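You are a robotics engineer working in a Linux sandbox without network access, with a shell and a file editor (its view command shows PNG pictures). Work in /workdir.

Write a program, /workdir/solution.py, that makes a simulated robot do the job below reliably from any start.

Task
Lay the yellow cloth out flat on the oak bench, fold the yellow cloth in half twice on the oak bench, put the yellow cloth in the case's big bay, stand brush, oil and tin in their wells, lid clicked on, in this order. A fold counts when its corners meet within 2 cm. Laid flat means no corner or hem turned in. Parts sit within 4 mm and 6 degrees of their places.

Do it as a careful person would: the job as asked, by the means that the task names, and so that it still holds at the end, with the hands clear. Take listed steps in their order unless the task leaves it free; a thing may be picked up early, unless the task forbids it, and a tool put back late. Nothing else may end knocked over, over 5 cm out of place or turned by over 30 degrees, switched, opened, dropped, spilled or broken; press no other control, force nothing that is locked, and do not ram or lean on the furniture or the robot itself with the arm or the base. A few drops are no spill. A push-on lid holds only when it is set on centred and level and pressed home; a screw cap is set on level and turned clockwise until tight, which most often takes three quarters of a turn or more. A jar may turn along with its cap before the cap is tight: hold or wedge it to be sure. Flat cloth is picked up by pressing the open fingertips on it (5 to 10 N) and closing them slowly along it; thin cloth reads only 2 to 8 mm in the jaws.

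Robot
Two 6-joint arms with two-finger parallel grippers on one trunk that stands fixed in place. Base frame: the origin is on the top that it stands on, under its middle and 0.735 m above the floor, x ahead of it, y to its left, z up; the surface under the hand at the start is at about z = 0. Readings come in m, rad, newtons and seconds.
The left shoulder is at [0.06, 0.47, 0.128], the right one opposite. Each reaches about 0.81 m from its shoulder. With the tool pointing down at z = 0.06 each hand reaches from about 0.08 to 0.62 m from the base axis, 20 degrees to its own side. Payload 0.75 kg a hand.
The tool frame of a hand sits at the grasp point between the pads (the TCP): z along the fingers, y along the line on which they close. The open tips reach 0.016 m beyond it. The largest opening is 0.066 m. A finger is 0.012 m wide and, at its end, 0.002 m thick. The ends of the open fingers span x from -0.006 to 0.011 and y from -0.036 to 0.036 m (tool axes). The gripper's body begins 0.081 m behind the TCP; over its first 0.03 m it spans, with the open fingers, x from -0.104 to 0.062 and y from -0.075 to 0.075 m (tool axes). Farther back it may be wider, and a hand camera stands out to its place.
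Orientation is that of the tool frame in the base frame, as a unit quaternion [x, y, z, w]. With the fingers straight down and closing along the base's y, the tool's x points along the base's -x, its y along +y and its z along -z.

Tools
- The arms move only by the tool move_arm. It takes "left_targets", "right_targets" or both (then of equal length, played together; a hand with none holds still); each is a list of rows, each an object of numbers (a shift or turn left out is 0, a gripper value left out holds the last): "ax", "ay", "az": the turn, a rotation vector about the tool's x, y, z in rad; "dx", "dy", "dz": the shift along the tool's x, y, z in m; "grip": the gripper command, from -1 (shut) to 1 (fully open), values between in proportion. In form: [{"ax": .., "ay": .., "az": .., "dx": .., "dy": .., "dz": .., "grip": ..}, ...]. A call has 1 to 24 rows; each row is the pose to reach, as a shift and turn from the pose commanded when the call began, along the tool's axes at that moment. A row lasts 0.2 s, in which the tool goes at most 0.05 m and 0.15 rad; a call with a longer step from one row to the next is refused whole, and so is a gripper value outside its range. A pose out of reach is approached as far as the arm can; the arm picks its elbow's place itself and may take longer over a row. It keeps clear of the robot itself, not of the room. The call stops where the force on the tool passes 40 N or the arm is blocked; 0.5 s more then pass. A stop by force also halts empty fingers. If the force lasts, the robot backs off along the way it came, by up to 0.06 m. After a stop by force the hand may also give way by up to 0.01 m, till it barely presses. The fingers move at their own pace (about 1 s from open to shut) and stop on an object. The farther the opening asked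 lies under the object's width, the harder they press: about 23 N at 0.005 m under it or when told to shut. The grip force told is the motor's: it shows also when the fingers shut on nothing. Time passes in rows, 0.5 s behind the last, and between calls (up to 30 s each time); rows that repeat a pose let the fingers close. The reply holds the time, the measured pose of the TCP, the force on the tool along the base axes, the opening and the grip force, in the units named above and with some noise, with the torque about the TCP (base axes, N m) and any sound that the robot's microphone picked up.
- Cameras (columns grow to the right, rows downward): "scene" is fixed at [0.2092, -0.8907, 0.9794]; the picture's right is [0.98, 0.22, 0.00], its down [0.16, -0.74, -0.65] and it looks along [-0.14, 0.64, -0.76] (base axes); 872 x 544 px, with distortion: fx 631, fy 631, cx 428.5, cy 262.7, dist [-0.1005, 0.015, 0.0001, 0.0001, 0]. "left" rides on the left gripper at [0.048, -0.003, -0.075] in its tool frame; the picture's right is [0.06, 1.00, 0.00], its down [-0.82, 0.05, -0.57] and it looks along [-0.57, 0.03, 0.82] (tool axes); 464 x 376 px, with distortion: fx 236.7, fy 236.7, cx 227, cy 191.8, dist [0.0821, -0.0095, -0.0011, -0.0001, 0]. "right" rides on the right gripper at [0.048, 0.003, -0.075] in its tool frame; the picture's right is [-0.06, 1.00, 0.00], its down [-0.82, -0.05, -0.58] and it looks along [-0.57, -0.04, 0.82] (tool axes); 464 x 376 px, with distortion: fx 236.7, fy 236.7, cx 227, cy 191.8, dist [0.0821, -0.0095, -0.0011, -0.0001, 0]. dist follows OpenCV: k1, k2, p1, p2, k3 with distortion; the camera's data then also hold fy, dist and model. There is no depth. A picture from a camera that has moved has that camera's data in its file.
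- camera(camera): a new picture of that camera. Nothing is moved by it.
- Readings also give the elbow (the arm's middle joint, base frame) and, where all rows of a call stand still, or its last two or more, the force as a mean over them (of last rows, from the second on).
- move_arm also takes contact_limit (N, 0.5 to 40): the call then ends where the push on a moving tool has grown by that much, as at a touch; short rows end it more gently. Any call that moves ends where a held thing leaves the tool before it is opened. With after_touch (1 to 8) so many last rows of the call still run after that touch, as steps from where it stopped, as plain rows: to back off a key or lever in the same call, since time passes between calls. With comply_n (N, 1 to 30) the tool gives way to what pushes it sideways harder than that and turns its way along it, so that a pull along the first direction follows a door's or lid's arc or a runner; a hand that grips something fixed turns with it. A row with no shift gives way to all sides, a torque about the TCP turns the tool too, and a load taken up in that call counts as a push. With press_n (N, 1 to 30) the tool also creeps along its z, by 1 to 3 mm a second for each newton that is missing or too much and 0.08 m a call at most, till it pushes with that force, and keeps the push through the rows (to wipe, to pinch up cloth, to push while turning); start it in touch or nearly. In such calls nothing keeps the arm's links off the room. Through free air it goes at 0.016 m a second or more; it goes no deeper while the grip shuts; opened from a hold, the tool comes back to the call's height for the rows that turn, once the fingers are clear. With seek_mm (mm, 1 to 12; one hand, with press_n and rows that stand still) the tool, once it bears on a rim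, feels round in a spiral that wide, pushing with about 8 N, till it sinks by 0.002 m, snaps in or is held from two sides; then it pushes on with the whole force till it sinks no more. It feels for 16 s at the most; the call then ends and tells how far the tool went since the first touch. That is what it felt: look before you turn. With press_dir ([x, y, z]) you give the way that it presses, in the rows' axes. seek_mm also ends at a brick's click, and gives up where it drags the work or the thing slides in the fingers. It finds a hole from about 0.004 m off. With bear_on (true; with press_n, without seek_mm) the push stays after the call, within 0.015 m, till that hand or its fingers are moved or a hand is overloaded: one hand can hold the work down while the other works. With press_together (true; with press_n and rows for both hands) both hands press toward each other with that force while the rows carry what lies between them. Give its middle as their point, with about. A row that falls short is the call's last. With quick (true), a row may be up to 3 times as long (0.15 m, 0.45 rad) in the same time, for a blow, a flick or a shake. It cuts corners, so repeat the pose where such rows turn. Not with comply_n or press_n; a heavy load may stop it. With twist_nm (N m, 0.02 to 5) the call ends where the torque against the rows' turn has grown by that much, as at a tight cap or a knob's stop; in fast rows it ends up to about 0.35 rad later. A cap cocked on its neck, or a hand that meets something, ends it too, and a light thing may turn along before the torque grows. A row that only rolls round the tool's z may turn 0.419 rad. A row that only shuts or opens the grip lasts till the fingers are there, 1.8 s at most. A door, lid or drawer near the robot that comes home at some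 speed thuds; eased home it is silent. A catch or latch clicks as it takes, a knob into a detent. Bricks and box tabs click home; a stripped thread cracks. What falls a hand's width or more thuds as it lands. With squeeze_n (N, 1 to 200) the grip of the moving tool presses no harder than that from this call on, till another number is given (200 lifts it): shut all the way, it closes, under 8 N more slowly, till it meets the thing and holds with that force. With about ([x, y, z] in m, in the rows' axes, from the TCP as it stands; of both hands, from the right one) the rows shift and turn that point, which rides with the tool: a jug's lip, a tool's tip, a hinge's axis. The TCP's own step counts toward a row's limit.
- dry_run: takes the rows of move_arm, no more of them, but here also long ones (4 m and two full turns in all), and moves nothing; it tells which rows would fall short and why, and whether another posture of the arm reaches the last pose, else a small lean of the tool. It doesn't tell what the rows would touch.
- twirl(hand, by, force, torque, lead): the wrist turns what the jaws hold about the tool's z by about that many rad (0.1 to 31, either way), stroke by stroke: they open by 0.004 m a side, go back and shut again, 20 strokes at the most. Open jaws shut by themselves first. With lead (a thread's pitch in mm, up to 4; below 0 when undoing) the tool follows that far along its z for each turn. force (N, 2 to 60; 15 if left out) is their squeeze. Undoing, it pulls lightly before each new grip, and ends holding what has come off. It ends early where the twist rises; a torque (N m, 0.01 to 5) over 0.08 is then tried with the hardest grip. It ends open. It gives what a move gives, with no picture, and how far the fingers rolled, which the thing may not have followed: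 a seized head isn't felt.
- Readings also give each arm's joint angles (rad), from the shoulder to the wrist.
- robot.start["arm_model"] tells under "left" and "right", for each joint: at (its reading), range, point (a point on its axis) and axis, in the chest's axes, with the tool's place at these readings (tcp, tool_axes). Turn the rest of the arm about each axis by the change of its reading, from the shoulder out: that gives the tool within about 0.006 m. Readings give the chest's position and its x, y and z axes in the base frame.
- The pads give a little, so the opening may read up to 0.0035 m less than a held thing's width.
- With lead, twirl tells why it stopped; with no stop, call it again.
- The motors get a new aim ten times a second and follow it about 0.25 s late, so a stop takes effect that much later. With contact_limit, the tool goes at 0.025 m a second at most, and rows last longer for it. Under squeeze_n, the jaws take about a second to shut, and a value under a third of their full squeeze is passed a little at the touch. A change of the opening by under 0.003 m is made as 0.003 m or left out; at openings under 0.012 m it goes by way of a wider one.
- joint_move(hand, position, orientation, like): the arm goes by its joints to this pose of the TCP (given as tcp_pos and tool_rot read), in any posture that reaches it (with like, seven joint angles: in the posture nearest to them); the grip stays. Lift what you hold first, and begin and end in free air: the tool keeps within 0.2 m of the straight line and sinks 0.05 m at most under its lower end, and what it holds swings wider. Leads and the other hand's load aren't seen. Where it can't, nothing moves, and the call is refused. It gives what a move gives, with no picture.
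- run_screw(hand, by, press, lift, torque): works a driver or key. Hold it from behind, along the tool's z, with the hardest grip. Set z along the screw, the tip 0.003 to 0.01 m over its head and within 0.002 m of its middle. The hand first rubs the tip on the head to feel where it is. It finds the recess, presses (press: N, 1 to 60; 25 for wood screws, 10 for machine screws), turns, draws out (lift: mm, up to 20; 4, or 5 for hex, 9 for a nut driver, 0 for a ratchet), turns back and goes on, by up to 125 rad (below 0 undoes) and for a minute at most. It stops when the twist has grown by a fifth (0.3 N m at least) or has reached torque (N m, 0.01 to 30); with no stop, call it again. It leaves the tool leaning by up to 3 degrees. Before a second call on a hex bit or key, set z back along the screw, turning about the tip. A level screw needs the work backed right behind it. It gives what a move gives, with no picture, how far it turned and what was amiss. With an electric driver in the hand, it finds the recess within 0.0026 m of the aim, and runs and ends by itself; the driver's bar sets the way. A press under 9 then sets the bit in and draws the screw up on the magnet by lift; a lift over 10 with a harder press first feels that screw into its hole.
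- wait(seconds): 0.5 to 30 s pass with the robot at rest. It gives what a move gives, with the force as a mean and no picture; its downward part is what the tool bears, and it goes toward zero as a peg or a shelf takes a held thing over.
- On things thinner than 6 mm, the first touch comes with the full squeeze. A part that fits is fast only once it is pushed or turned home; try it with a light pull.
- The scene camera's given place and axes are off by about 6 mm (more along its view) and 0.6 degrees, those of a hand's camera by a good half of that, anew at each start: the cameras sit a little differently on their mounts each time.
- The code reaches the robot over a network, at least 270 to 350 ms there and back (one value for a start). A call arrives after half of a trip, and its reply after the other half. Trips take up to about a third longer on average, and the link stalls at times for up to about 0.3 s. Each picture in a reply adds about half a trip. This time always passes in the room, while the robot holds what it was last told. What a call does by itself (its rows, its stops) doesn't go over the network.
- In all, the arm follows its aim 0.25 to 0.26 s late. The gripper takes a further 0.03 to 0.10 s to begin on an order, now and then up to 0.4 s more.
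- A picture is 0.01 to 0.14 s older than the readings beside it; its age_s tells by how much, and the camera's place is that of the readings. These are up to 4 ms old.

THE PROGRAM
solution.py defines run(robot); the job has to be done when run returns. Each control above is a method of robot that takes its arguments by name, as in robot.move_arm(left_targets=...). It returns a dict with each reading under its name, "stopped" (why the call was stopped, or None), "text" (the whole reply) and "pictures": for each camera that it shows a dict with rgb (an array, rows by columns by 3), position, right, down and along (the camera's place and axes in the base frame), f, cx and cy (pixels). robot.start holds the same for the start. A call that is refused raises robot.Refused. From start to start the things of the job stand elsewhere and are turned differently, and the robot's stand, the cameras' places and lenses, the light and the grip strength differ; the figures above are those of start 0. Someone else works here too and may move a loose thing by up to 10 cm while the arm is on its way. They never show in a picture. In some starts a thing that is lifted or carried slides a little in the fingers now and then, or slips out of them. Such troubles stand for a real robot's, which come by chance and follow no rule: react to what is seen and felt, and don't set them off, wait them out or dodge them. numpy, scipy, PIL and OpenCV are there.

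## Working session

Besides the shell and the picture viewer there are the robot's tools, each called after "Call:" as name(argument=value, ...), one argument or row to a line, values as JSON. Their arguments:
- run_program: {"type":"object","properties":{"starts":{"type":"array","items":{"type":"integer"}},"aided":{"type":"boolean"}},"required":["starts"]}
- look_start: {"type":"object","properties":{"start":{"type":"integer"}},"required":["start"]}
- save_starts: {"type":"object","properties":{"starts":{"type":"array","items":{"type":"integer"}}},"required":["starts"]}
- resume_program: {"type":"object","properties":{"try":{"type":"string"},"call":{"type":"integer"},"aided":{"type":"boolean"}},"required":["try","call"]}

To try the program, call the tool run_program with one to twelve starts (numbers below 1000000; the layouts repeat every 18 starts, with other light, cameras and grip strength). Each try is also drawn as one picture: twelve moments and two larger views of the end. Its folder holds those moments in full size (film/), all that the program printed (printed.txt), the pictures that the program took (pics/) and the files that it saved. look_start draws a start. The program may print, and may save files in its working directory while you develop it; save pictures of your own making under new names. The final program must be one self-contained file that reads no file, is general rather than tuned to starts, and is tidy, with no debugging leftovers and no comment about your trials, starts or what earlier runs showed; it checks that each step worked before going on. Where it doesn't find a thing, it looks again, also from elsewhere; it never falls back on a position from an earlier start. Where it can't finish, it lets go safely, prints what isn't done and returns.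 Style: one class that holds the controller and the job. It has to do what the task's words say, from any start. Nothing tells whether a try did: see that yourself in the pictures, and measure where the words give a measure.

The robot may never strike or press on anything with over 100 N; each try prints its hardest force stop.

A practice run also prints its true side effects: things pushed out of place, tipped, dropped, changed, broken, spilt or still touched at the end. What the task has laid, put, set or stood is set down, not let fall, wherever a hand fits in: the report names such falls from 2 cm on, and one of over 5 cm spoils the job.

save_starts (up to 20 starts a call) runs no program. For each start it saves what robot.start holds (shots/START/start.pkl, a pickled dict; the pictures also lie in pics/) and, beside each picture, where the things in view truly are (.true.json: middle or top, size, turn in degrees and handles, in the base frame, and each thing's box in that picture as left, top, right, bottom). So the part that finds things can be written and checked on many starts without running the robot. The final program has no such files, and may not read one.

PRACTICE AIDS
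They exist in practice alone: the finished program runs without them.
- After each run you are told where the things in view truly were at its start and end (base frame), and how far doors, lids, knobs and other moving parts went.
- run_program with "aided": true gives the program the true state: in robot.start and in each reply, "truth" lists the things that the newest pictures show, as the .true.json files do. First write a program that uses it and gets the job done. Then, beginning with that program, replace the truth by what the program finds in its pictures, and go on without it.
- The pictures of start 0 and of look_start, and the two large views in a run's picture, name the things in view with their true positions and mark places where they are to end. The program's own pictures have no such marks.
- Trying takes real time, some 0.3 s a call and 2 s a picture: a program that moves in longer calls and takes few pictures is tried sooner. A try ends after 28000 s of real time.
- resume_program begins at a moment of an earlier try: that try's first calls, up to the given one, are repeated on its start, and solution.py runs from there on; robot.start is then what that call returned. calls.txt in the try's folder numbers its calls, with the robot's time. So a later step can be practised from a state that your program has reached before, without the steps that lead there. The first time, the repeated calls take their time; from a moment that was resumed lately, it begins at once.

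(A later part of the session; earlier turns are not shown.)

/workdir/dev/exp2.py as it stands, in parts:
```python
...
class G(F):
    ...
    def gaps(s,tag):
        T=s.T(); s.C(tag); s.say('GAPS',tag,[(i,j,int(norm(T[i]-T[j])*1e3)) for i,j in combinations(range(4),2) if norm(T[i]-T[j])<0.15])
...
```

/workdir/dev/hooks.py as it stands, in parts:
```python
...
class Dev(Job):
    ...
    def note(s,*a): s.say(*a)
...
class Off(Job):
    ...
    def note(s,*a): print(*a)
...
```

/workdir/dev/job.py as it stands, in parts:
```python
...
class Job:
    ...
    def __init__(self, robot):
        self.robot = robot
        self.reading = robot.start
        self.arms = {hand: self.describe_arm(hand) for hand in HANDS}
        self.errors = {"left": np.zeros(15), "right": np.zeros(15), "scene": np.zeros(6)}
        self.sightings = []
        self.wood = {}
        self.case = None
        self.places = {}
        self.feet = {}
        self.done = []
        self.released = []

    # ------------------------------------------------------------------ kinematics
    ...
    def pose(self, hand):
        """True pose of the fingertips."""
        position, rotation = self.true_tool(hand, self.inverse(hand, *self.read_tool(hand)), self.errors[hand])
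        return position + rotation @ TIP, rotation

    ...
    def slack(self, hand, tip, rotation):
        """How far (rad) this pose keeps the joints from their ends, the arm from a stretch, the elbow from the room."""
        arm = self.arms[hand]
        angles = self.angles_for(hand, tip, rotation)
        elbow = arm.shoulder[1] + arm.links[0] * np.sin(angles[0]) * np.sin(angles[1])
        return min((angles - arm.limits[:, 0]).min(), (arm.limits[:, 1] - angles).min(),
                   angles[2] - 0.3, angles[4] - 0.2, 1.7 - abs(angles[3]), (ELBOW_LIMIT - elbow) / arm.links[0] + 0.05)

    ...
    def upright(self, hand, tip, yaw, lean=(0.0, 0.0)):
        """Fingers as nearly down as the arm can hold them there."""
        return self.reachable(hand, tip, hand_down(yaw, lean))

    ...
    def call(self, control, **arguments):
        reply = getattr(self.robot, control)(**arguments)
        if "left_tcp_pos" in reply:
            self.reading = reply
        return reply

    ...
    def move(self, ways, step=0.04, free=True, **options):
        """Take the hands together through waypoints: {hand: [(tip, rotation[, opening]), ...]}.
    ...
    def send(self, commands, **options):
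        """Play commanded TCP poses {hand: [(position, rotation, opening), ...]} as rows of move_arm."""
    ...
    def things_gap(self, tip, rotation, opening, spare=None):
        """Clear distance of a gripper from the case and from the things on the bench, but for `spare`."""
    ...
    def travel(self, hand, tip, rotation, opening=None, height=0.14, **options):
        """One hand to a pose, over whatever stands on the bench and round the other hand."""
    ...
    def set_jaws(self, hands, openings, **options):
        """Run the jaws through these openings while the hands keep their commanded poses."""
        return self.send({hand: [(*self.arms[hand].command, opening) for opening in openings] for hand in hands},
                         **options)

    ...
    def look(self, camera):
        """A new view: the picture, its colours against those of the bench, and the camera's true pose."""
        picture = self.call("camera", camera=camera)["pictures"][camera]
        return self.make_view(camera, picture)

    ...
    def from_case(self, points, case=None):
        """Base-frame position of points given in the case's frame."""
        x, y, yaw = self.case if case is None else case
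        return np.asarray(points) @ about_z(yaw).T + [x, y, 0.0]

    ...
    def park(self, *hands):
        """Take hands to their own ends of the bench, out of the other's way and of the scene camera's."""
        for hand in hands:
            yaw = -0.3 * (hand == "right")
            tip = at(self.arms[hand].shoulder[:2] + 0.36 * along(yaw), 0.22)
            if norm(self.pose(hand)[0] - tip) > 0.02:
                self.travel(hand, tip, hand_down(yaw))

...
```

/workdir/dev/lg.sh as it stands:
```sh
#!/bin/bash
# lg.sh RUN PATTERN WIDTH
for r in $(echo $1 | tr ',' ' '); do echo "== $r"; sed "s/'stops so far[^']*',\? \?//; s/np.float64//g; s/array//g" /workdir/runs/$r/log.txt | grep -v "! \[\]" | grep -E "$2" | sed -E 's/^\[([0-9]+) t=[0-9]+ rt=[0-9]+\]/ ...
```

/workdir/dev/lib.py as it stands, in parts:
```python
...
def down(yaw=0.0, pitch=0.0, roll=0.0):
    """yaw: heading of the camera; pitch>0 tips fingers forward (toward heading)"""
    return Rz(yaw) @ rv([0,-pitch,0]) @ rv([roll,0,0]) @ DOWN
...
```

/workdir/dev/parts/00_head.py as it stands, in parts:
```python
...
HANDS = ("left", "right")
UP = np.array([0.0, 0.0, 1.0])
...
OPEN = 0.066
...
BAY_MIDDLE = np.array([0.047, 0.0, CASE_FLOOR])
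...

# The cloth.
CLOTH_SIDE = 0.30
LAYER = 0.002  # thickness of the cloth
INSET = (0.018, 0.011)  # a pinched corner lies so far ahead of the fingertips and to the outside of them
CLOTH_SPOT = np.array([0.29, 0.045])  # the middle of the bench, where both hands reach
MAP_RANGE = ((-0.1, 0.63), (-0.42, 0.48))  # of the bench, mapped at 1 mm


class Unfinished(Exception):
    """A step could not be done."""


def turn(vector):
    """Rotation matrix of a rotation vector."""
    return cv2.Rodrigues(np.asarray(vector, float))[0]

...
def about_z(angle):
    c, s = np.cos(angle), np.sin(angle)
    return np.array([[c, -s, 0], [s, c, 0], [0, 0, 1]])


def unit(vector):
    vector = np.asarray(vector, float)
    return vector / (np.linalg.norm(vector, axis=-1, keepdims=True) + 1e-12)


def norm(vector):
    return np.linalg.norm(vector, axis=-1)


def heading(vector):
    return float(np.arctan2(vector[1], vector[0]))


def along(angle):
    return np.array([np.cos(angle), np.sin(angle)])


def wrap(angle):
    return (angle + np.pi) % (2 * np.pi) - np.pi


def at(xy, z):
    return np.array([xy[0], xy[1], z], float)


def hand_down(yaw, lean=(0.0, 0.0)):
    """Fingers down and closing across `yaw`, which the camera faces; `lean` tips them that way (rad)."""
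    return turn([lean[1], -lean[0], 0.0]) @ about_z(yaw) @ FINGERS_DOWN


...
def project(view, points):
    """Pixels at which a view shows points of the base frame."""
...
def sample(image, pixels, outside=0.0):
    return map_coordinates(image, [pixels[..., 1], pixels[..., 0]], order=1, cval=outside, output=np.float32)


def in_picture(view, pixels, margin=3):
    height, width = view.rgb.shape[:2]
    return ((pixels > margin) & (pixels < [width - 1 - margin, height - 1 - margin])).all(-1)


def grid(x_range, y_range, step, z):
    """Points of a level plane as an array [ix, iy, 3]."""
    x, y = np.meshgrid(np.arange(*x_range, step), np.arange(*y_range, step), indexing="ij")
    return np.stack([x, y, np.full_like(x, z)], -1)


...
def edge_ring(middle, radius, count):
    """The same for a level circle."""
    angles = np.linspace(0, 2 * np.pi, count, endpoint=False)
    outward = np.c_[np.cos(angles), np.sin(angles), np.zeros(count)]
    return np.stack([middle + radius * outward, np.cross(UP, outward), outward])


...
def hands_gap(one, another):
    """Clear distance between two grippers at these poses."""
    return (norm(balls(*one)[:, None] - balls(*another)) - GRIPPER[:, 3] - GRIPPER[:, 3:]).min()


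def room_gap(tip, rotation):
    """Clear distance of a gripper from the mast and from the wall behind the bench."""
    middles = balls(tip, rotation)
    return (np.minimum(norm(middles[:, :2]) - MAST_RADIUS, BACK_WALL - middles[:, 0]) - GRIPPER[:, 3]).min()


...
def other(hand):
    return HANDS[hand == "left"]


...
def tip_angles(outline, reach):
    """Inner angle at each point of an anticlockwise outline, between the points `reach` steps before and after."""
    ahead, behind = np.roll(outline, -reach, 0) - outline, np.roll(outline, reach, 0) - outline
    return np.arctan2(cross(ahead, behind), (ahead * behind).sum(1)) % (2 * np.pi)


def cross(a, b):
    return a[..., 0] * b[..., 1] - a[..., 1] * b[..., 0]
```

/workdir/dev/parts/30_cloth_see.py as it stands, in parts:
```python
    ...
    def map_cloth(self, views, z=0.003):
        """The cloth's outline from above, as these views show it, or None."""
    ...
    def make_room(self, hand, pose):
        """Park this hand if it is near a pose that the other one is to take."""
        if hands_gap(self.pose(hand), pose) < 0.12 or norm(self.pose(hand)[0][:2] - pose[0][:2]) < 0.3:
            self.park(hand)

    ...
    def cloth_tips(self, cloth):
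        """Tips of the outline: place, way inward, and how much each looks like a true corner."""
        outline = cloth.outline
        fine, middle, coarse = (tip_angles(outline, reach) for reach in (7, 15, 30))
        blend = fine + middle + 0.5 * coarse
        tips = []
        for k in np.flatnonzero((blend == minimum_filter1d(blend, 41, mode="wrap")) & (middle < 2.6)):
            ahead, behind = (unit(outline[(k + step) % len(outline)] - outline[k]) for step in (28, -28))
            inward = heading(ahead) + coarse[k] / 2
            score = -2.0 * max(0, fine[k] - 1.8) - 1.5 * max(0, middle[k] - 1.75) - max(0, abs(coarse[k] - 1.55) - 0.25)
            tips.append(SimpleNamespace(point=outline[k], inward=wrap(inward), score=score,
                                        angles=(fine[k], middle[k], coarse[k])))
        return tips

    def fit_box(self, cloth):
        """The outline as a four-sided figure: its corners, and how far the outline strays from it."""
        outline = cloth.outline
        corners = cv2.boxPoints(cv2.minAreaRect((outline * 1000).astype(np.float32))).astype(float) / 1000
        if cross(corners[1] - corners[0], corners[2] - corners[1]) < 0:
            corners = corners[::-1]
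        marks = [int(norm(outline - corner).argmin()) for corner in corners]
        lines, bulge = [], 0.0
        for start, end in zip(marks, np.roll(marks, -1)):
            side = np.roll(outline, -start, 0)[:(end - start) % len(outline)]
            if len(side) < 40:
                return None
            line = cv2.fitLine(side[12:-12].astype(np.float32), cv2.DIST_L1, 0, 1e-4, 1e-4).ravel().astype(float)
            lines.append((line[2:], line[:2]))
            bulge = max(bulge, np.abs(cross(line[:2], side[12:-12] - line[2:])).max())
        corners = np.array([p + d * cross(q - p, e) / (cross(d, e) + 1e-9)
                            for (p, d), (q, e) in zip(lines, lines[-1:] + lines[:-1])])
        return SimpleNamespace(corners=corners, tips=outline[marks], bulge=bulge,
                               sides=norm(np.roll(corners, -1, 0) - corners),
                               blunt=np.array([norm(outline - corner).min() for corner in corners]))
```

```bash
cd /workdir; dev/lg.sh 039_start7 "GAPS|CLOTH|pinch|!|tight| off |CHECK|^[0-9]+ \[" 170; python3 dev/show.py 039_start7 "[4,5,6,-3,-2,-1]" 3 464
```

```text
== 039_start7
128 pinch left [ 0.3347 -0.0763] yaw -2.03 tilt 0.45 True 0.0021 corner dist [292.   9.   5. 282.]
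133 pinch right [ 0.2271 -0.0853] yaw 0.07 tilt 0.45 True 0.0024 corner dist [302.  96.  94. 296.]
133 CLOTH taken [[318, 219, 1], [321, -63, 18], [319, -67, 21], [329, 209, 1]] 0.46 0.034
134 CLOTH hang [[442, 29, 52], [453, 7, 334], [458, 5, 336], [429, 48, 74]] 0.08 0.359
134 GAPS hang [(0, 3, 31), (1, 2, 5)]
137 CLOTH half [[330, 48, 7], [187, 8, 135], [192, 6, 135], [300, 69, 12]] 0.29 0.164
137 GAPS half [(0, 3, 36), (1, 2, 5)]
142 CLOTH down [[330, 48, 7], [293, 50, 12], [299, 48, 12], [301, 69, 12]] 0.26 0.04
142 GAPS down [(0, 1, 37), (0, 2, 31), (0, 3, 36), (1, 2, 6), (1, 3, 20), (2, 3, 21)]
142  left [0.3    0.0462 0.0166] off [ 0.  -0.3  0.6] F [0.6, -1.0, 3.3] open 0.0021 33.5
142  right [ 0.2996 -0.0507  0.0162] off [-0.4 -0.2  0.2] F [-4.3, -5.6, 1.6] open 0.0024 32.9
143 CLOTH opened [[330, 48, 6], [298, 54, 6], [304, 52, 11], [300, 68, 12]] 0.26 0.038
144 CLOTH fold2 [[330, 49, 5], [300, 56, 2], [311, 62, 2], [299, 67, 11]] 0.26 0.038
144 GAPS fold2 [(0, 1, 30), (0, 2, 23), (0, 3, 36), (1, 2, 12), (1, 3, 14), (2, 3, 15)]
147 CHECKPOINT fold2 147
153 CLOTH gathered [[317, 41, 3], [291, 47, 1], [299, 43, 5], [289, 57, 11]] 0.26 0.031
153 GAPS gathered [(0, 1, 26), (0, 2, 18), (0, 3, 33), (1, 2, 9), (1, 3, 14), (2, 3, 18)]
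155 CLOTH let go [[318, 42, 2], [292, 50, 1], [301, 60, 12], [292, 63, 11]] 0.26 0.032
155 GAPS let go [(0, 1, 27), (0, 2, 26), (0, 3, 34), (1, 2, 17), (1, 3, 16), (2, 3, 9)]
164 pinch right [ 0.3184 -0.0792] yaw 0.79 tilt 0.0 True 0.0032 corner dist [107. 115. 127. 128.]
164 CLOTH pinched [[317, 40, 2], [291, 49, 1], [300, 61, 13], [290, 62, 12]] 0.24 0.028
164 GAPS pinched [(0, 1, 27), (0, 2, 29), (0, 3, 36), (1, 2, 19), (1, 3, 17), (2, 3, 10)]
165 CLOTH over [[389, -133, 2], [373, -110, 1], [388, -109, 11], [379, -99, 12]] 0.22 0.064
165 GAPS over [(0, 1, 28), (0, 2, 25), (0, 3, 36), (1, 2, 18), (1, 3, 16), (2, 3, 13)]
167 CLOTH in [[394, -242, 15], [388, -229, 6], [394, -225, 20], [376, -210, 17]] 0.25 0.031
167 GAPS in [(0, 1, 16), (0, 2, 17), (0, 3, 36), (1, 2, 15), (1, 3, 25), (2, 3, 23)]
168 CLOTH opened [[394, -242, 15], [388, -229, 6], [394, -225, 20], [376, -210, 17]] 0.26 0.035
169 CLOTH bay [[394, -242, 14], [388, -229, 6], [394, -225, 20], [376, -211, 17]] 0.26 0.027
169 GAPS bay [(0, 1, 16), (0, 2, 18), (0, 3, 35), (1, 2, 15), (1, 3, 24), (2, 3, 23)]
171 CHECKPOINT bay 171
```

View /workdir/tmp/a.png

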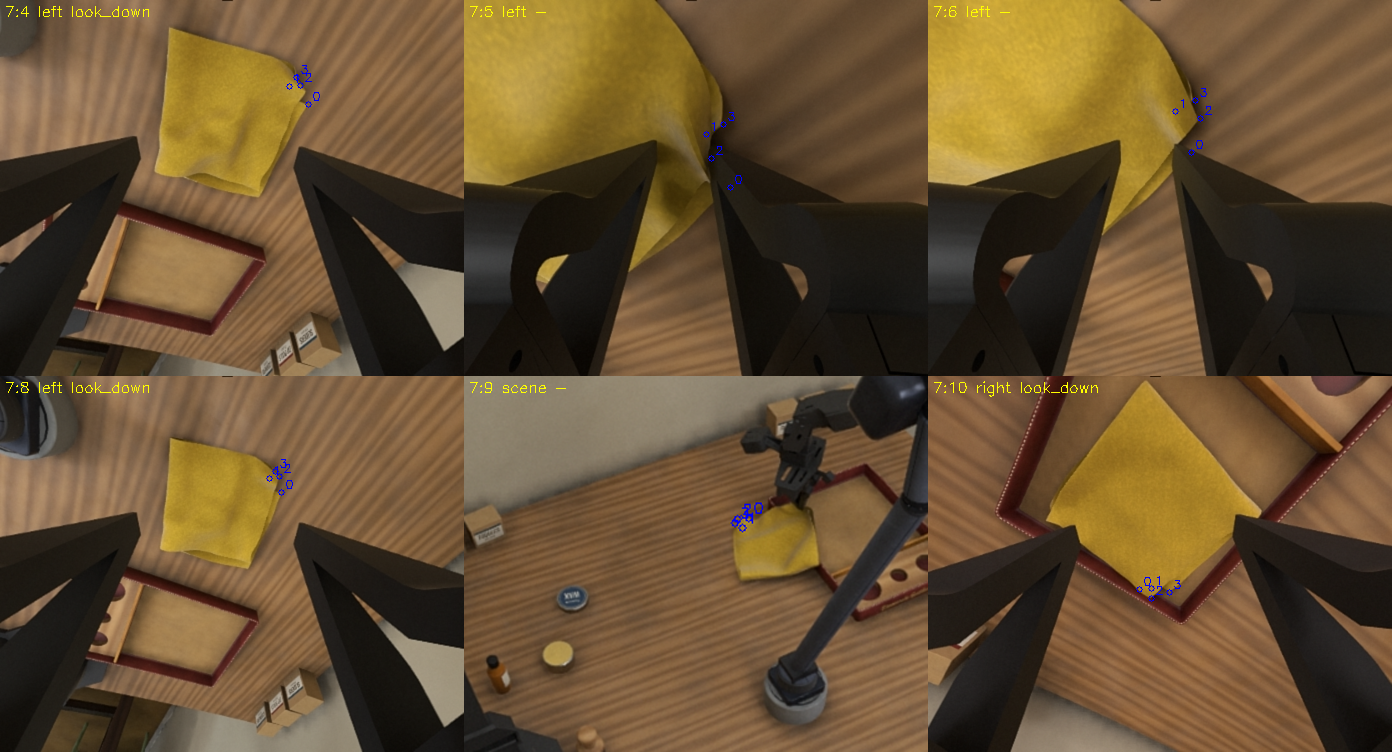

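```bash
cd /workdir
cp -r dev/parts dev/parts_old1
python3 - <<'EOF'
p='dev/parts/00_head.py'; t=open(p).read()
a=t.index("# The cloth."); b=t.index("class Unfinished")
t=t[:a]+'''# The cloth.
LAYER = 0.002  # its thickness
CLOTH_SPOT = np.array([0.29, 0.045])  # the middle of the bench, where both hands reach
MAP_RANGE = ((-0.1, 0.63), (-0.42, 0.48))  # of the bench, mapped at 1 mm
# Hand positions (x, z) that lay hanging cloth down toward the robot and away from it; the hem is dragged straight first.
LAY_NEAR = ((0.55, 0.335), (0.52, 0.3), (0.39, 0.25), (0.31, 0.19), (0.22, 0.09), (0.17, 0.025), (0.145, 0.011))
LAY_FAR = ((0.11, 0.335), (0.125, 0.3), (0.25, 0.252), (0.32, 0.19), (0.405, 0.09), (0.45, 0.025), (0.475, 0.011))
# The folds: layers held, distance between the hands, where they turn back, the cloth's width, their yaws for looking, and
# how far the left hand ends behind and to the right of the corner beneath. The first fold leaves the upper layer a little
# to the left, because as the outer layer of the second fold it comes to lie short.
FOLDS = (SimpleNamespace(layers=1, span=0.278, back=(0.14, 0.07), width=0.305, looking=1.35, inset=(0.029, 0.004)),
         SimpleNamespace(layers=2, span=0.097, back=(0.15, -0.04), width=0.145, looking=0.8, inset=(0.009, 0.015)))


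'''+t[b:]
t=t.replace("        self.released = []\n","        self.last_round = SimpleNamespace(points=[], edge=False, repeats=0)\n        self.missed = []\n")
open(p,'w').write(t)
EOF
cat > dev/parts/40_cloth_do.py <<'EOF'
    # ------------------------------------------------------------------ handling the cloth

    def press_way(self, hand):
        """The way to press, in the rows' axes, so that the soft arm pushes straight down."""
        arm = self.arms[hand]
        outward = unit(self.pose(hand)[0][:2] - arm.shoulder[:2])
        return (arm.command[1].T @ unit(at(-0.3 * outward, -1.0))).tolist()

    def holds_cloth(self, *hands):
        return all(0.0005 < self.opening(hand) < 0.02 for hand in hands)

    def plan_bite(self, hand, tip, sense, avoid=None):
        """A pinch at a tip of the cloth's outline: one finger beside the cloth, the other on it; or None.

        The hand tilts about its closing line where it must.
        """
        waist = heading(tip.point - self.arms[hand].shoulder[:2])
        yaw = waist + wrap(tip.inward + sense * np.pi / 2 - waist)
        for tilt in (0.0, 0.15, -0.15, 0.3, -0.3, 0.45, -0.45):
            bite = SimpleNamespace(**vars(tip), yaw=yaw, tilt=tilt)
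            self.aim_bite(bite, bite.point, bite.layers)
            poses = [(at(xy, z), bite.rotation) for xy, z in ((bite.spot, 0.0), (bite.spot, 0.05), (bite.grip, 0.0))]
            if self.things_gap(*poses[0], bite.opening) > 0.005 and all(
                    self.slack(hand, *pose) > 0.05 and room_gap(*pose) > 0.012
                    and (avoid is None or hands_gap(pose, avoid) > 0.025) for pose in poses):
                return bite
        return None

    @staticmethod
    def aim_bite(bite, point, layers):
        """Set where the jaws come down and end, and their roll, which lets the outer finger reach the bench."""
        bite.point = point
        bite.spot, bite.grip = (point + (share * bite.opening - bite.outside) * along(bite.inward) for share in (0.5, 1.0))
        roll = (layers - 0.3) * LAYER / (bite.opening - bite.outside) * (bite.outside > 0)
        bite.rotation = hand_down(bite.yaw, bite.tilt * along(bite.yaw) - roll * along(bite.inward))

    def plan_bites(self, tips, senses):
        """Pinches for both hands (left, right), with a pose in which the left one waits for the right; or None."""
        left = self.plan_bite("left", tips[0], senses[0])
        for away in (0.0, 0.4, 0.8) if left else ():
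            tip = at(left.grip, 0.025)
            waiting = self.upright("left", tip, left.yaw, away * unit(tips[1].point - tips[0].point))
            right = self.plan_bite("right", tips[1], senses[1], (tip, waiting))
            if right:
                return SimpleNamespace(left=left, right=right, waiting=waiting,
                                       cost=abs(left.tilt) + abs(right.tilt) + 0.2 * away)
        return None

    def sight_tip(self, hand, bite):
        """Where the hovering hand sees the tip that it is to pinch, or None."""
        view = self.look(hand)
        band = 0.018 if bite.pointed else 0.003
        points = at(bite.point, 0.0) + grid((-0.03, 0.04), (-band, band + 0.0005), 0.001, LAYER) @ about_z(bite.inward).T
        yellow = sample(view.yellowness - view.redness, project(view, points)) > 0.34
        inside = np.flatnonzero(np.convolve(yellow.any(1), np.ones(8), "valid") == 8)
        if not len(inside):
            return None
        first = inside[0]
        if first == 0:
            return None if yellow[0].mean() > 0.5 else bite.point
        return points[first, int(round(np.nonzero(yellow[first:first + 3])[1].mean())), :2]

    def pinch(self, hand, bite):
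        """Look at the tip, press the open fingertips down, close them toward the inner one and lift a little."""
        for extra, force in ((0.0, 8), (1.0, 10), (-0.7, 10)):
            if self.travel(hand, at(bite.spot, 0.0) - 0.06 * bite.rotation[:, 2], bite.rotation, OPEN, height=0.09 - 0.05 * bool(extra)):
                return False
            point = self.sight_tip(hand, bite)
            self.note("sighted", hand, None if point is None else ((point - bite.point) * 1000).round())
            if point is None:
                return False
            self.aim_bite(bite, point, bite.layers + extra)
            spot, rotation, opening = bite.spot, bite.rotation, bite.opening
            if self.go(hand, *[(at(spot, z), rotation, opening) for z in (0.035, 0.006 + LAYER * bite.layers)], step=0.008):
                return False
            position, axes = self.arms[hand].command
            shares = np.r_[np.zeros(4), np.linspace(0, 1, int(opening / 0.007) + 1), 1.0]
            if self.send({hand: [(position + share * at(bite.grip - spot, 0.0), axes, (1 - share) * opening)
                                 for share in shares]}, press_n=force, press_dir=self.press_way(hand)):
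                self.set_jaws([hand], [0.0] * 2)
            self.st(hand, 'closed')
            self.go(hand, *[(at(bite.grip, 0.022), rotation)] * 2)
            self.note("pinch", hand, bite.point, "yaw", round(bite.yaw, 2), "tilt", bite.tilt, "extra", extra, self.holds_cloth(hand), self.opening(hand))
            if self.holds_cloth(hand):
                return True
            self.set_jaws([hand], [0.02] * 2)
        return False

    def take(self, bites):
        """Pinch with the left hand and then with the right; if either fails, both let go."""
        self.make_room("right", (at(bites.left.spot, 0.05), bites.left.rotation))
        for hand, bite in zip(HANDS, (bites.left, bites.right)):
            if not self.pinch(hand, bite):
                self.missed.append(bite.point)
                self.let_go(hand)
                if hand == "right":
                    self.set_down("left")
                return False
            if hand == "left":
                self.go("left", (at(bite.grip, 0.025), bites.waiting))
        return True

    def hang(self, bites, middle, span, yaws):
        """Lift the pinched cloth until it hangs from both hands, side by side over `middle`."""
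        left, right = bites.left.grip, bites.right.grip
        start, angle, apart = (left + right) / 2, heading(left - right), norm(left - right)
        first = {"left": bites.left.yaw, "right": bites.right.yaw}
        self.move_pair(*[self.pair(start + share * (middle - start), apart + share * (span - apart), z,
                                   {hand: first[hand] + share * (yaws[hand] - first[hand]) for hand in HANDS},
                                   angle + share * wrap(np.pi / 2 - angle))
                         for share, z in ((0.0, 0.05), (0.1, 0.13), (0.35, 0.22), (0.7, 0.3), (1.0, 0.34))], step=0.03)

    def set_down(self, *hands):
        """Lower these hands to the bench and let the cloth go."""
        self.move({hand: [(at(self.pose(hand)[0], 0.012), self.pose(hand)[1])] for hand in hands}, step=0.02)
        self.let_go(*hands)

    def let_go(self, *hands, rise=0.08):
        """Open the jaws a little where they are and draw the hands back."""
        self.set_jaws(hands, [min(OPEN, max(self.opening(hand) for hand in hands) + 0.014)] * 2)
        poses = {hand: self.pose(hand) for hand in hands}
        self.move({hand: [(tip - 0.025 * rotation[:, 2] + z * UP, rotation) for z in (0.005, rise)]
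                   for hand, (tip, rotation) in poses.items()}, step=0.015)

    def let_go_flat(self, layers, forward):
        """Let go of two corners that lie toward `forward`, and press out the arches which the pinches leave in them."""
        grips = {hand: self.pose(hand) for hand in HANDS}
        self.let_go(*HANDS, rise=0.01)
        self.set_jaws(HANDS, [0.0] * 2)
        across = unit(grips["left"][0] - grips["right"][0])[:2]
        for reach in (0.004, 0.014):
            ways = {}
            for (hand, (tip, rotation)), side in zip(grips.items(), (1, -1)):
                spot = tip[:2] + reach * unit(forward + side * across)
                ways[hand] = [(at(spot, z), rotation) for z in (0.025, 0.012, LAYER * layers - 0.001)]
            self.move(ways, step=0.006, free=False)
            self.C("ironed")
            self.move({hand: way[:1] for hand, way in ways.items()}, step=0.012)
        self.move({hand: [(at(way[0][0], 0.09), way[0][1], 0.02)] for hand, way in ways.items()})

    def pair(self, middle, span, z, yaws, angle=np.pi / 2, lean=(0.0, 0.0)):
        """Poses of both hands, `span` apart with the left one toward `angle`, leaning apart as far as needed."""
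        for apart in np.arange(0.0, 0.75, 0.1):
            poses = {}
            for hand, side in zip(HANDS, (1, -1)):
                tip = at(middle + side * span / 2 * along(angle), z)
                poses[hand] = (tip, self.upright(hand, tip, yaws[hand], lean - side * apart * along(angle)))
            if hands_gap(*poses.values()) > 0.03:
                break
        return poses

    def move_pair(self, *pairs, **options):
        return self.move({hand: [pair[hand] for pair in pairs] for hand in HANDS}, **options)

    # ------------------------------------------------------------------ laying the cloth flat

    def plan_spread(self, tips, middle):
        """How the hands take these two tips (left, right) and turn to lay the cloth by them, or None."""
        across = tips[0].point - tips[1].point
        side = np.sign(cross(middle - tips[1].point, across))
        swing = wrap(np.pi / 2 - heading(across))
        plans = []
        for senses in product((1, -1), repeat=2):
            bites = self.plan_bites(tips, senses)
            if bites:
                yaws = {hand: bite.yaw + swing + np.clip(wrap(heading([side, -sign]) - bite.inward - swing), -0.9, 0.9)
                        for hand, bite, sign in zip(HANDS, (bites.left, bites.right), (1, -1))}
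                roll = max(abs(yaws["left"] + 1), abs(yaws["right"] - 1))
                if roll < 2.45:
                    plans.append(SimpleNamespace(bites=bites, yaws=yaws, side=side, tips=tips,
                                                 cost=0.6 * bites.cost + 0.1 * roll + 0.5 * max(0, abs(swing) - 1.3)))
        return min(plans, key=lambda plan: plan.cost, default=None)

    def choose_spread(self, cloth):
        """The best two tips to spread the cloth by: like corners, an edge's length apart and on one side of it."""
        last = self.last_round
        tips = self.cloth_tips(cloth)
        for tip in tips:
            tip.again = any(norm(tip.point - point) < 0.05 for point in last.points)
            tip.score += (0.1 if last.edge and not last.repeats else -0.5) * tip.again
            tip.score -= sum(norm(tip.point - point) < 0.03 for point in self.missed[-4:])
            if last.edge and cloth.area < 0.07:
                tip.opening, tip.outside = 0.05, -0.008
        rated = []
        for two in combinations(tips, 2):
            two = sorted(two, key=lambda tip: -tip.point[1])
            across = two[0].point - two[1].point
            offsets = cross(unit(across), cloth.outline - two[1].point)
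            beyond = min(offsets.max(), -offsets.min())
            if norm(across) > 0.12:
                rated.append((two[0].score + two[1].score - 10 * beyond
                              - 5 * max(0, 0.29 - norm(across)) - 30 * max(0, norm(across) - 0.33), two))
        plans = []
        for rating, two in sorted(rated, key=lambda entry: -entry[0]):
            if plans and rating < max(score for score, _ in plans):
                break
            for order in (two, two[::-1]):
                plan = self.plan_spread(order, cloth.middle) if order[0].point[1] > order[1].point[1] - 0.08 else None
                if plan:
                    plans.append((rating - plan.cost, plan))
        return max(plans, key=lambda entry: entry[0], default=(0, None))[1]

    def stretch(self, middle, span, z, yaws):
        """Draw the hands apart until the soft arms lag because the cloth is taut; returns the taut length."""
        least = 0.003
        while span < 0.335 and self.holds_cloth(*HANDS):
            span += 0.012
            self.move_pair(self.pair(middle, span, z, yaws), step=0.004, free=False)
            lag = span - norm(self.pose("left")[0] - self.pose("right")[0])
            least = min(least, max(lag, 0.0))
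            if lag - least > 0.006:
                return span - 1.8 * lag
        return span

    def spread(self, plan):
        """Take two tips, lift the cloth, stretch it and lay it down while drawing it along the bench."""
        if not self.take(plan.bites):
            return
        span = min(norm(plan.bites.left.grip - plan.bites.right.grip), 0.27)
        middle = CLOTH_SPOT + [0.06 * plan.side, 0.0]
        self.hang(plan.bites, middle, span, plan.yaws)
        span = self.stretch(middle, span, 0.34, plan.yaws)
        self.C(f"span {span:.3f} {self.opening('left')} {self.opening('right')}")
        y = CLOTH_SPOT[1] + max(0.0, span - 0.28) / 2
        stages = LAY_NEAR if plan.side > 0 else LAY_FAR
        holding = [hand for hand in HANDS if self.holds_cloth(hand)]
        if len(holding) == 1:
            hand, = holding
            self.park(other(hand))
            tips = [np.array([x, y, z]) for x, z in stages]
            self.go(hand, *[(tip, self.upright(hand, tip, plan.yaws[hand])) for tip in tips], step=0.025)
        elif holding:
            self.move_pair(*[self.pair(np.array([x, y]), span, z, plan.yaws, lean=np.array([2.5 * max(0, x - 0.48), 0.0]))
                             for x, z in stages], step=0.02)
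        edge = self.holds_cloth(*HANDS) and 0.245 < span < 0.305
        self.missed = []
        self.last_round = SimpleNamespace(points=[self.pose(hand)[0][:2] for hand in holding], edge=edge,
                                          repeats=all(tip.again for tip in plan.tips) * (self.last_round.repeats + 1))
        if edge:
            self.let_go_flat(1, np.array([-plan.side, 0.0]))
        else:
            self.let_go(*(holding or HANDS))

EOF
cat > dev/parts/45_fold.py <<'EOF'
    # ------------------------------------------------------------------ folding

    def plan_first_fold(self, box):
        """How the hands take the two far corners of the flat cloth, or None."""
        ends = [box.tips[np.argmax(box.tips @ [1, side])] for side in (1, -1)]
        inward = heading(ends[0] - ends[1]) + np.pi / 2
        plans = [(0.8 * (left + right), self.plan_bites([cloth_tip(ends[0], inward + np.pi / 4 + left),
                                                         cloth_tip(ends[1], inward - np.pi / 4 - right)], (1, -1)))
                 for left, right in product((0.0, 0.25, 0.5), repeat=2)]
        return min((plan for plan in plans if plan[1]), key=lambda plan: plan[0] + plan[1].cost, default=(0, None))[1]

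    def plan_second_fold(self, box):
        """How the hands take the right end of the folded strip: at its open corners and beside its fold; or None."""
        far, near = (np.argmax(box.tips @ way) for way in ([1, -1], [-1, -1]))
        across = unit(box.corners[far] - box.corners[near])
        inward = heading(across) + np.pi / 2
        beside = cloth_tip(box.corners[near] + 0.026 * across, inward, layers=2, pointed=False)
        plans = (self.plan_bites([cloth_tip(box.tips[far], inward + np.pi / 4 + more, layers=2), beside], (1, -1))
                 for more in (0.25, 0.4, 0.1, 0.55))
        return next((plan for plan in plans if plan), None)

    def corner_ahead(self, hand, line, z):
        """The corner on this hand's side of the cloth that lies on the bench beyond x = `line`, or None."""
        view = self.look(hand)
        cloth = self.map_cloth([view], z)
        if cloth is None or (cloth.outline[:, 0] > line).sum() < 30:
            return None
        reach = np.where(cloth.outline[:, 0] > line, cloth.outline @ [1.0, 1.0 if hand == "left" else -1.0], -np.inf)
        corner = cloth.outline[reach.argmax()]
        around = project(view, edge_ring(at(corner, z), 0.006, 12)[0])
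        seen = in_picture(view, around).all() and sample(view.robot, around).max() < 0.5
        angle = tip_angles(cloth.outline, 14)[reach.argmax()]
        self.note("corner", hand, corner, seen, angle)
        return corner if seen and angle < 2.5 else None

    def lay_lower_half(self, fold, yaws):
        """Draw the hanging cloth backwards over the bench; returns its trailing corners if they lie well."""
        looking = {"left": -fold.looking, "right": fold.looking}
        stages = [(0.37, 0.34, 0.0), (0.32, 0.3, 0.0), (0.25, 0.27, 0.0), (0.18, 0.25, 0.3), (0.09, 0.205, 0.7),
                  (0.0, 0.15, 1.0), (0.035, 0.14, 1.0)]
        self.move_pair(*[self.pair(np.add(fold.back, [x, 0.0]), fold.span, z,
                                   {hand: yaws[hand] + share * (looking[hand] - yaws[hand]) for hand in HANDS},
                                   lean=np.array([0.2 * share, 0.0])) for x, z, share in stages], step=0.02)
        self.call("wait", seconds=0.5)
        corners = [self.corner_ahead(hand, fold.back[0] + 0.1, LAYER * fold.layers) for hand in HANDS]
        self.gaps('half')
        if any(corner is None for corner in corners) or abs(norm(corners[0] - corners[1]) - fold.width) > 0.025:
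            return None
        return np.array(corners)

    def fold(self, fold, bites):
        """Hang the cloth from an edge, lay its lower half down backwards and its upper half forwards onto it.

        Returns the corners beneath, which the held ones were put on, or None.
        """
        if not self.take(bites):
            return None
        swing = wrap(np.pi / 2 - heading(bites.left.grip - bites.right.grip))
        yaws = {"left": bites.left.yaw + swing, "right": bites.right.yaw + swing}
        self.hang(bites, np.add(fold.back, [0.3, 0.0]), fold.span, yaws)
        self.gaps('hang')
        for tries_left in (2, 1, 0):
            corners = self.lay_lower_half(fold, yaws)
            if corners is not None or not tries_left or not self.holds_cloth(*HANDS):
                break
            self.move_pair(*[self.pair(np.add(fold.back, [x, 0.0]), fold.span, z, yaws) for x, z in ((0.12, 0.28), (0.25, 0.35))])
        if corners is None or not self.holds_cloth(*HANDS):
            self.move_pair(self.pair(np.add(fold.back, [0.0, 0.0]), fold.span, 0.012, yaws), step=0.02)
            self.let_go(*HANDS)
            return None
        angle = heading(corners[0] - corners[1])
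        forward = along(angle - np.pi / 2)
        start = np.add(fold.back, [0.035, 0.0])
        target = corners[0] - fold.inset[0] * forward - (fold.inset[1] + fold.span / 2) * along(angle)
        turned = {hand: yaw + angle - np.pi / 2 for hand, yaw in yaws.items()}
        self.move_pair(*[self.pair(start + share * (target - start), fold.span, z, turned,
                                   np.pi / 2 + min(1, 2 * share) * (angle - np.pi / 2))
                         for share, z in ((0.35, 0.125), (0.6, 0.1), (0.82, 0.06), (0.96, 0.03))], step=0.02)
        self.move_pair(self.pair(target, fold.span, 0.008 + 2 * LAYER * fold.layers, turned, angle), step=0.01)
        self.gaps('down'); self.st('left'); self.st('right')
        held = self.holds_cloth(*HANDS)
        if fold.layers == 1:
            self.let_go_flat(2, forward)
        else:
            self.let_go(*HANDS)
        self.gaps('folded')
        return corners if held else None

    def stow(self, box):
        """Draw the folded cloth by its far right corner over the case's wall into the bay."""
        hand = "right"
        k = np.argmax(box.tips @ [1, -1])
        inward = heading(box.corners.mean(0) - box.corners[k])
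        bite = self.plan_bite(hand, cloth_tip(box.tips[k], inward, layers=4, opening=0.05), -1)
        self.park("left")
        if bite is None or not self.pinch(hand, bite):
            self.let_go(hand)
            return
        start, goal = bite.grip, self.from_case(BAY_MIDDLE + [0.05, -0.076, 0.0])[:2]
        swing = 0.5 * wrap(heading(start - goal) - inward)
        tips = [(at(start + share * (goal - start), z), share)
                for share, z in ((0.05, 0.04), (0.15, 0.06), (0.5, 0.06), (0.75, 0.05), (0.92, 0.035), (1.0, 0.02))]
        self.go(hand, *[(tip, self.upright(hand, tip, bite.yaw + share * swing)) for tip, share in tips], step=0.012)
        self.let_go(hand)
        self.gaps('bay')

EOF
python3 - <<'EOF'
p='/workdir/dev/parts/00_head.py'; t=open(p).read()
t=t.replace('''def cross(a, b):''','''def cloth_tip(point, inward, layers=1, pointed=True, opening=0.042, score=0.0):
    """A place on the cloth's outline to pinch at, with the outer finger coming down `outside` beyond it."""
    return SimpleNamespace(point=point, inward=inward, layers=layers, pointed=pointed, opening=opening, outside=0.01,
                           score=score)


def cross(a, b):''')
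open(p,'w').write(t)
p='/workdir/dev/parts/30_cloth_see.py'; t=open(p).read()
t=t.replace('''            tips.append(SimpleNamespace(point=outline[k], inward=wrap(inward), score=score,
                                        angles=(fine[k], middle[k], coarse[k])))''','''            tips.append(cloth_tip(outline[k], wrap(inward), 1 if score > -0.3 else 2, middle[k] < 2.1, score=score))''')
t=t.replace('''                               blunt=np.array([norm(outline - corner).min() for corner in corners]))''','''                               blunt=np.array([norm(outline - corner).min() for corner in corners]),
                               points=minimum_filter1d(tip_angles(outline, 10), 13, mode="wrap")[marks])''')
open(p,'w').write(t)
EOF
grep -n "roll = " dev/parts_old1/40_cloth_do.py; sed -n '/^def hand_down/,/^$/p' dev/parts/00_head.py
```

```text
20:        roll = (layers - 1) * LAYER / opening * along(inward)
117:                roll = max(abs(yaws["left"] + 1), abs(yaws["right"] - 1))
def hand_down(yaw, lean=(0.0, 0.0)):
    """Fingers down and closing across `yaw`, which the camera faces; `lean` tips them that way (rad)."""
    return turn([lean[1], -lean[0], 0.0]) @ about_z(yaw) @ FINGERS_DOWN
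```

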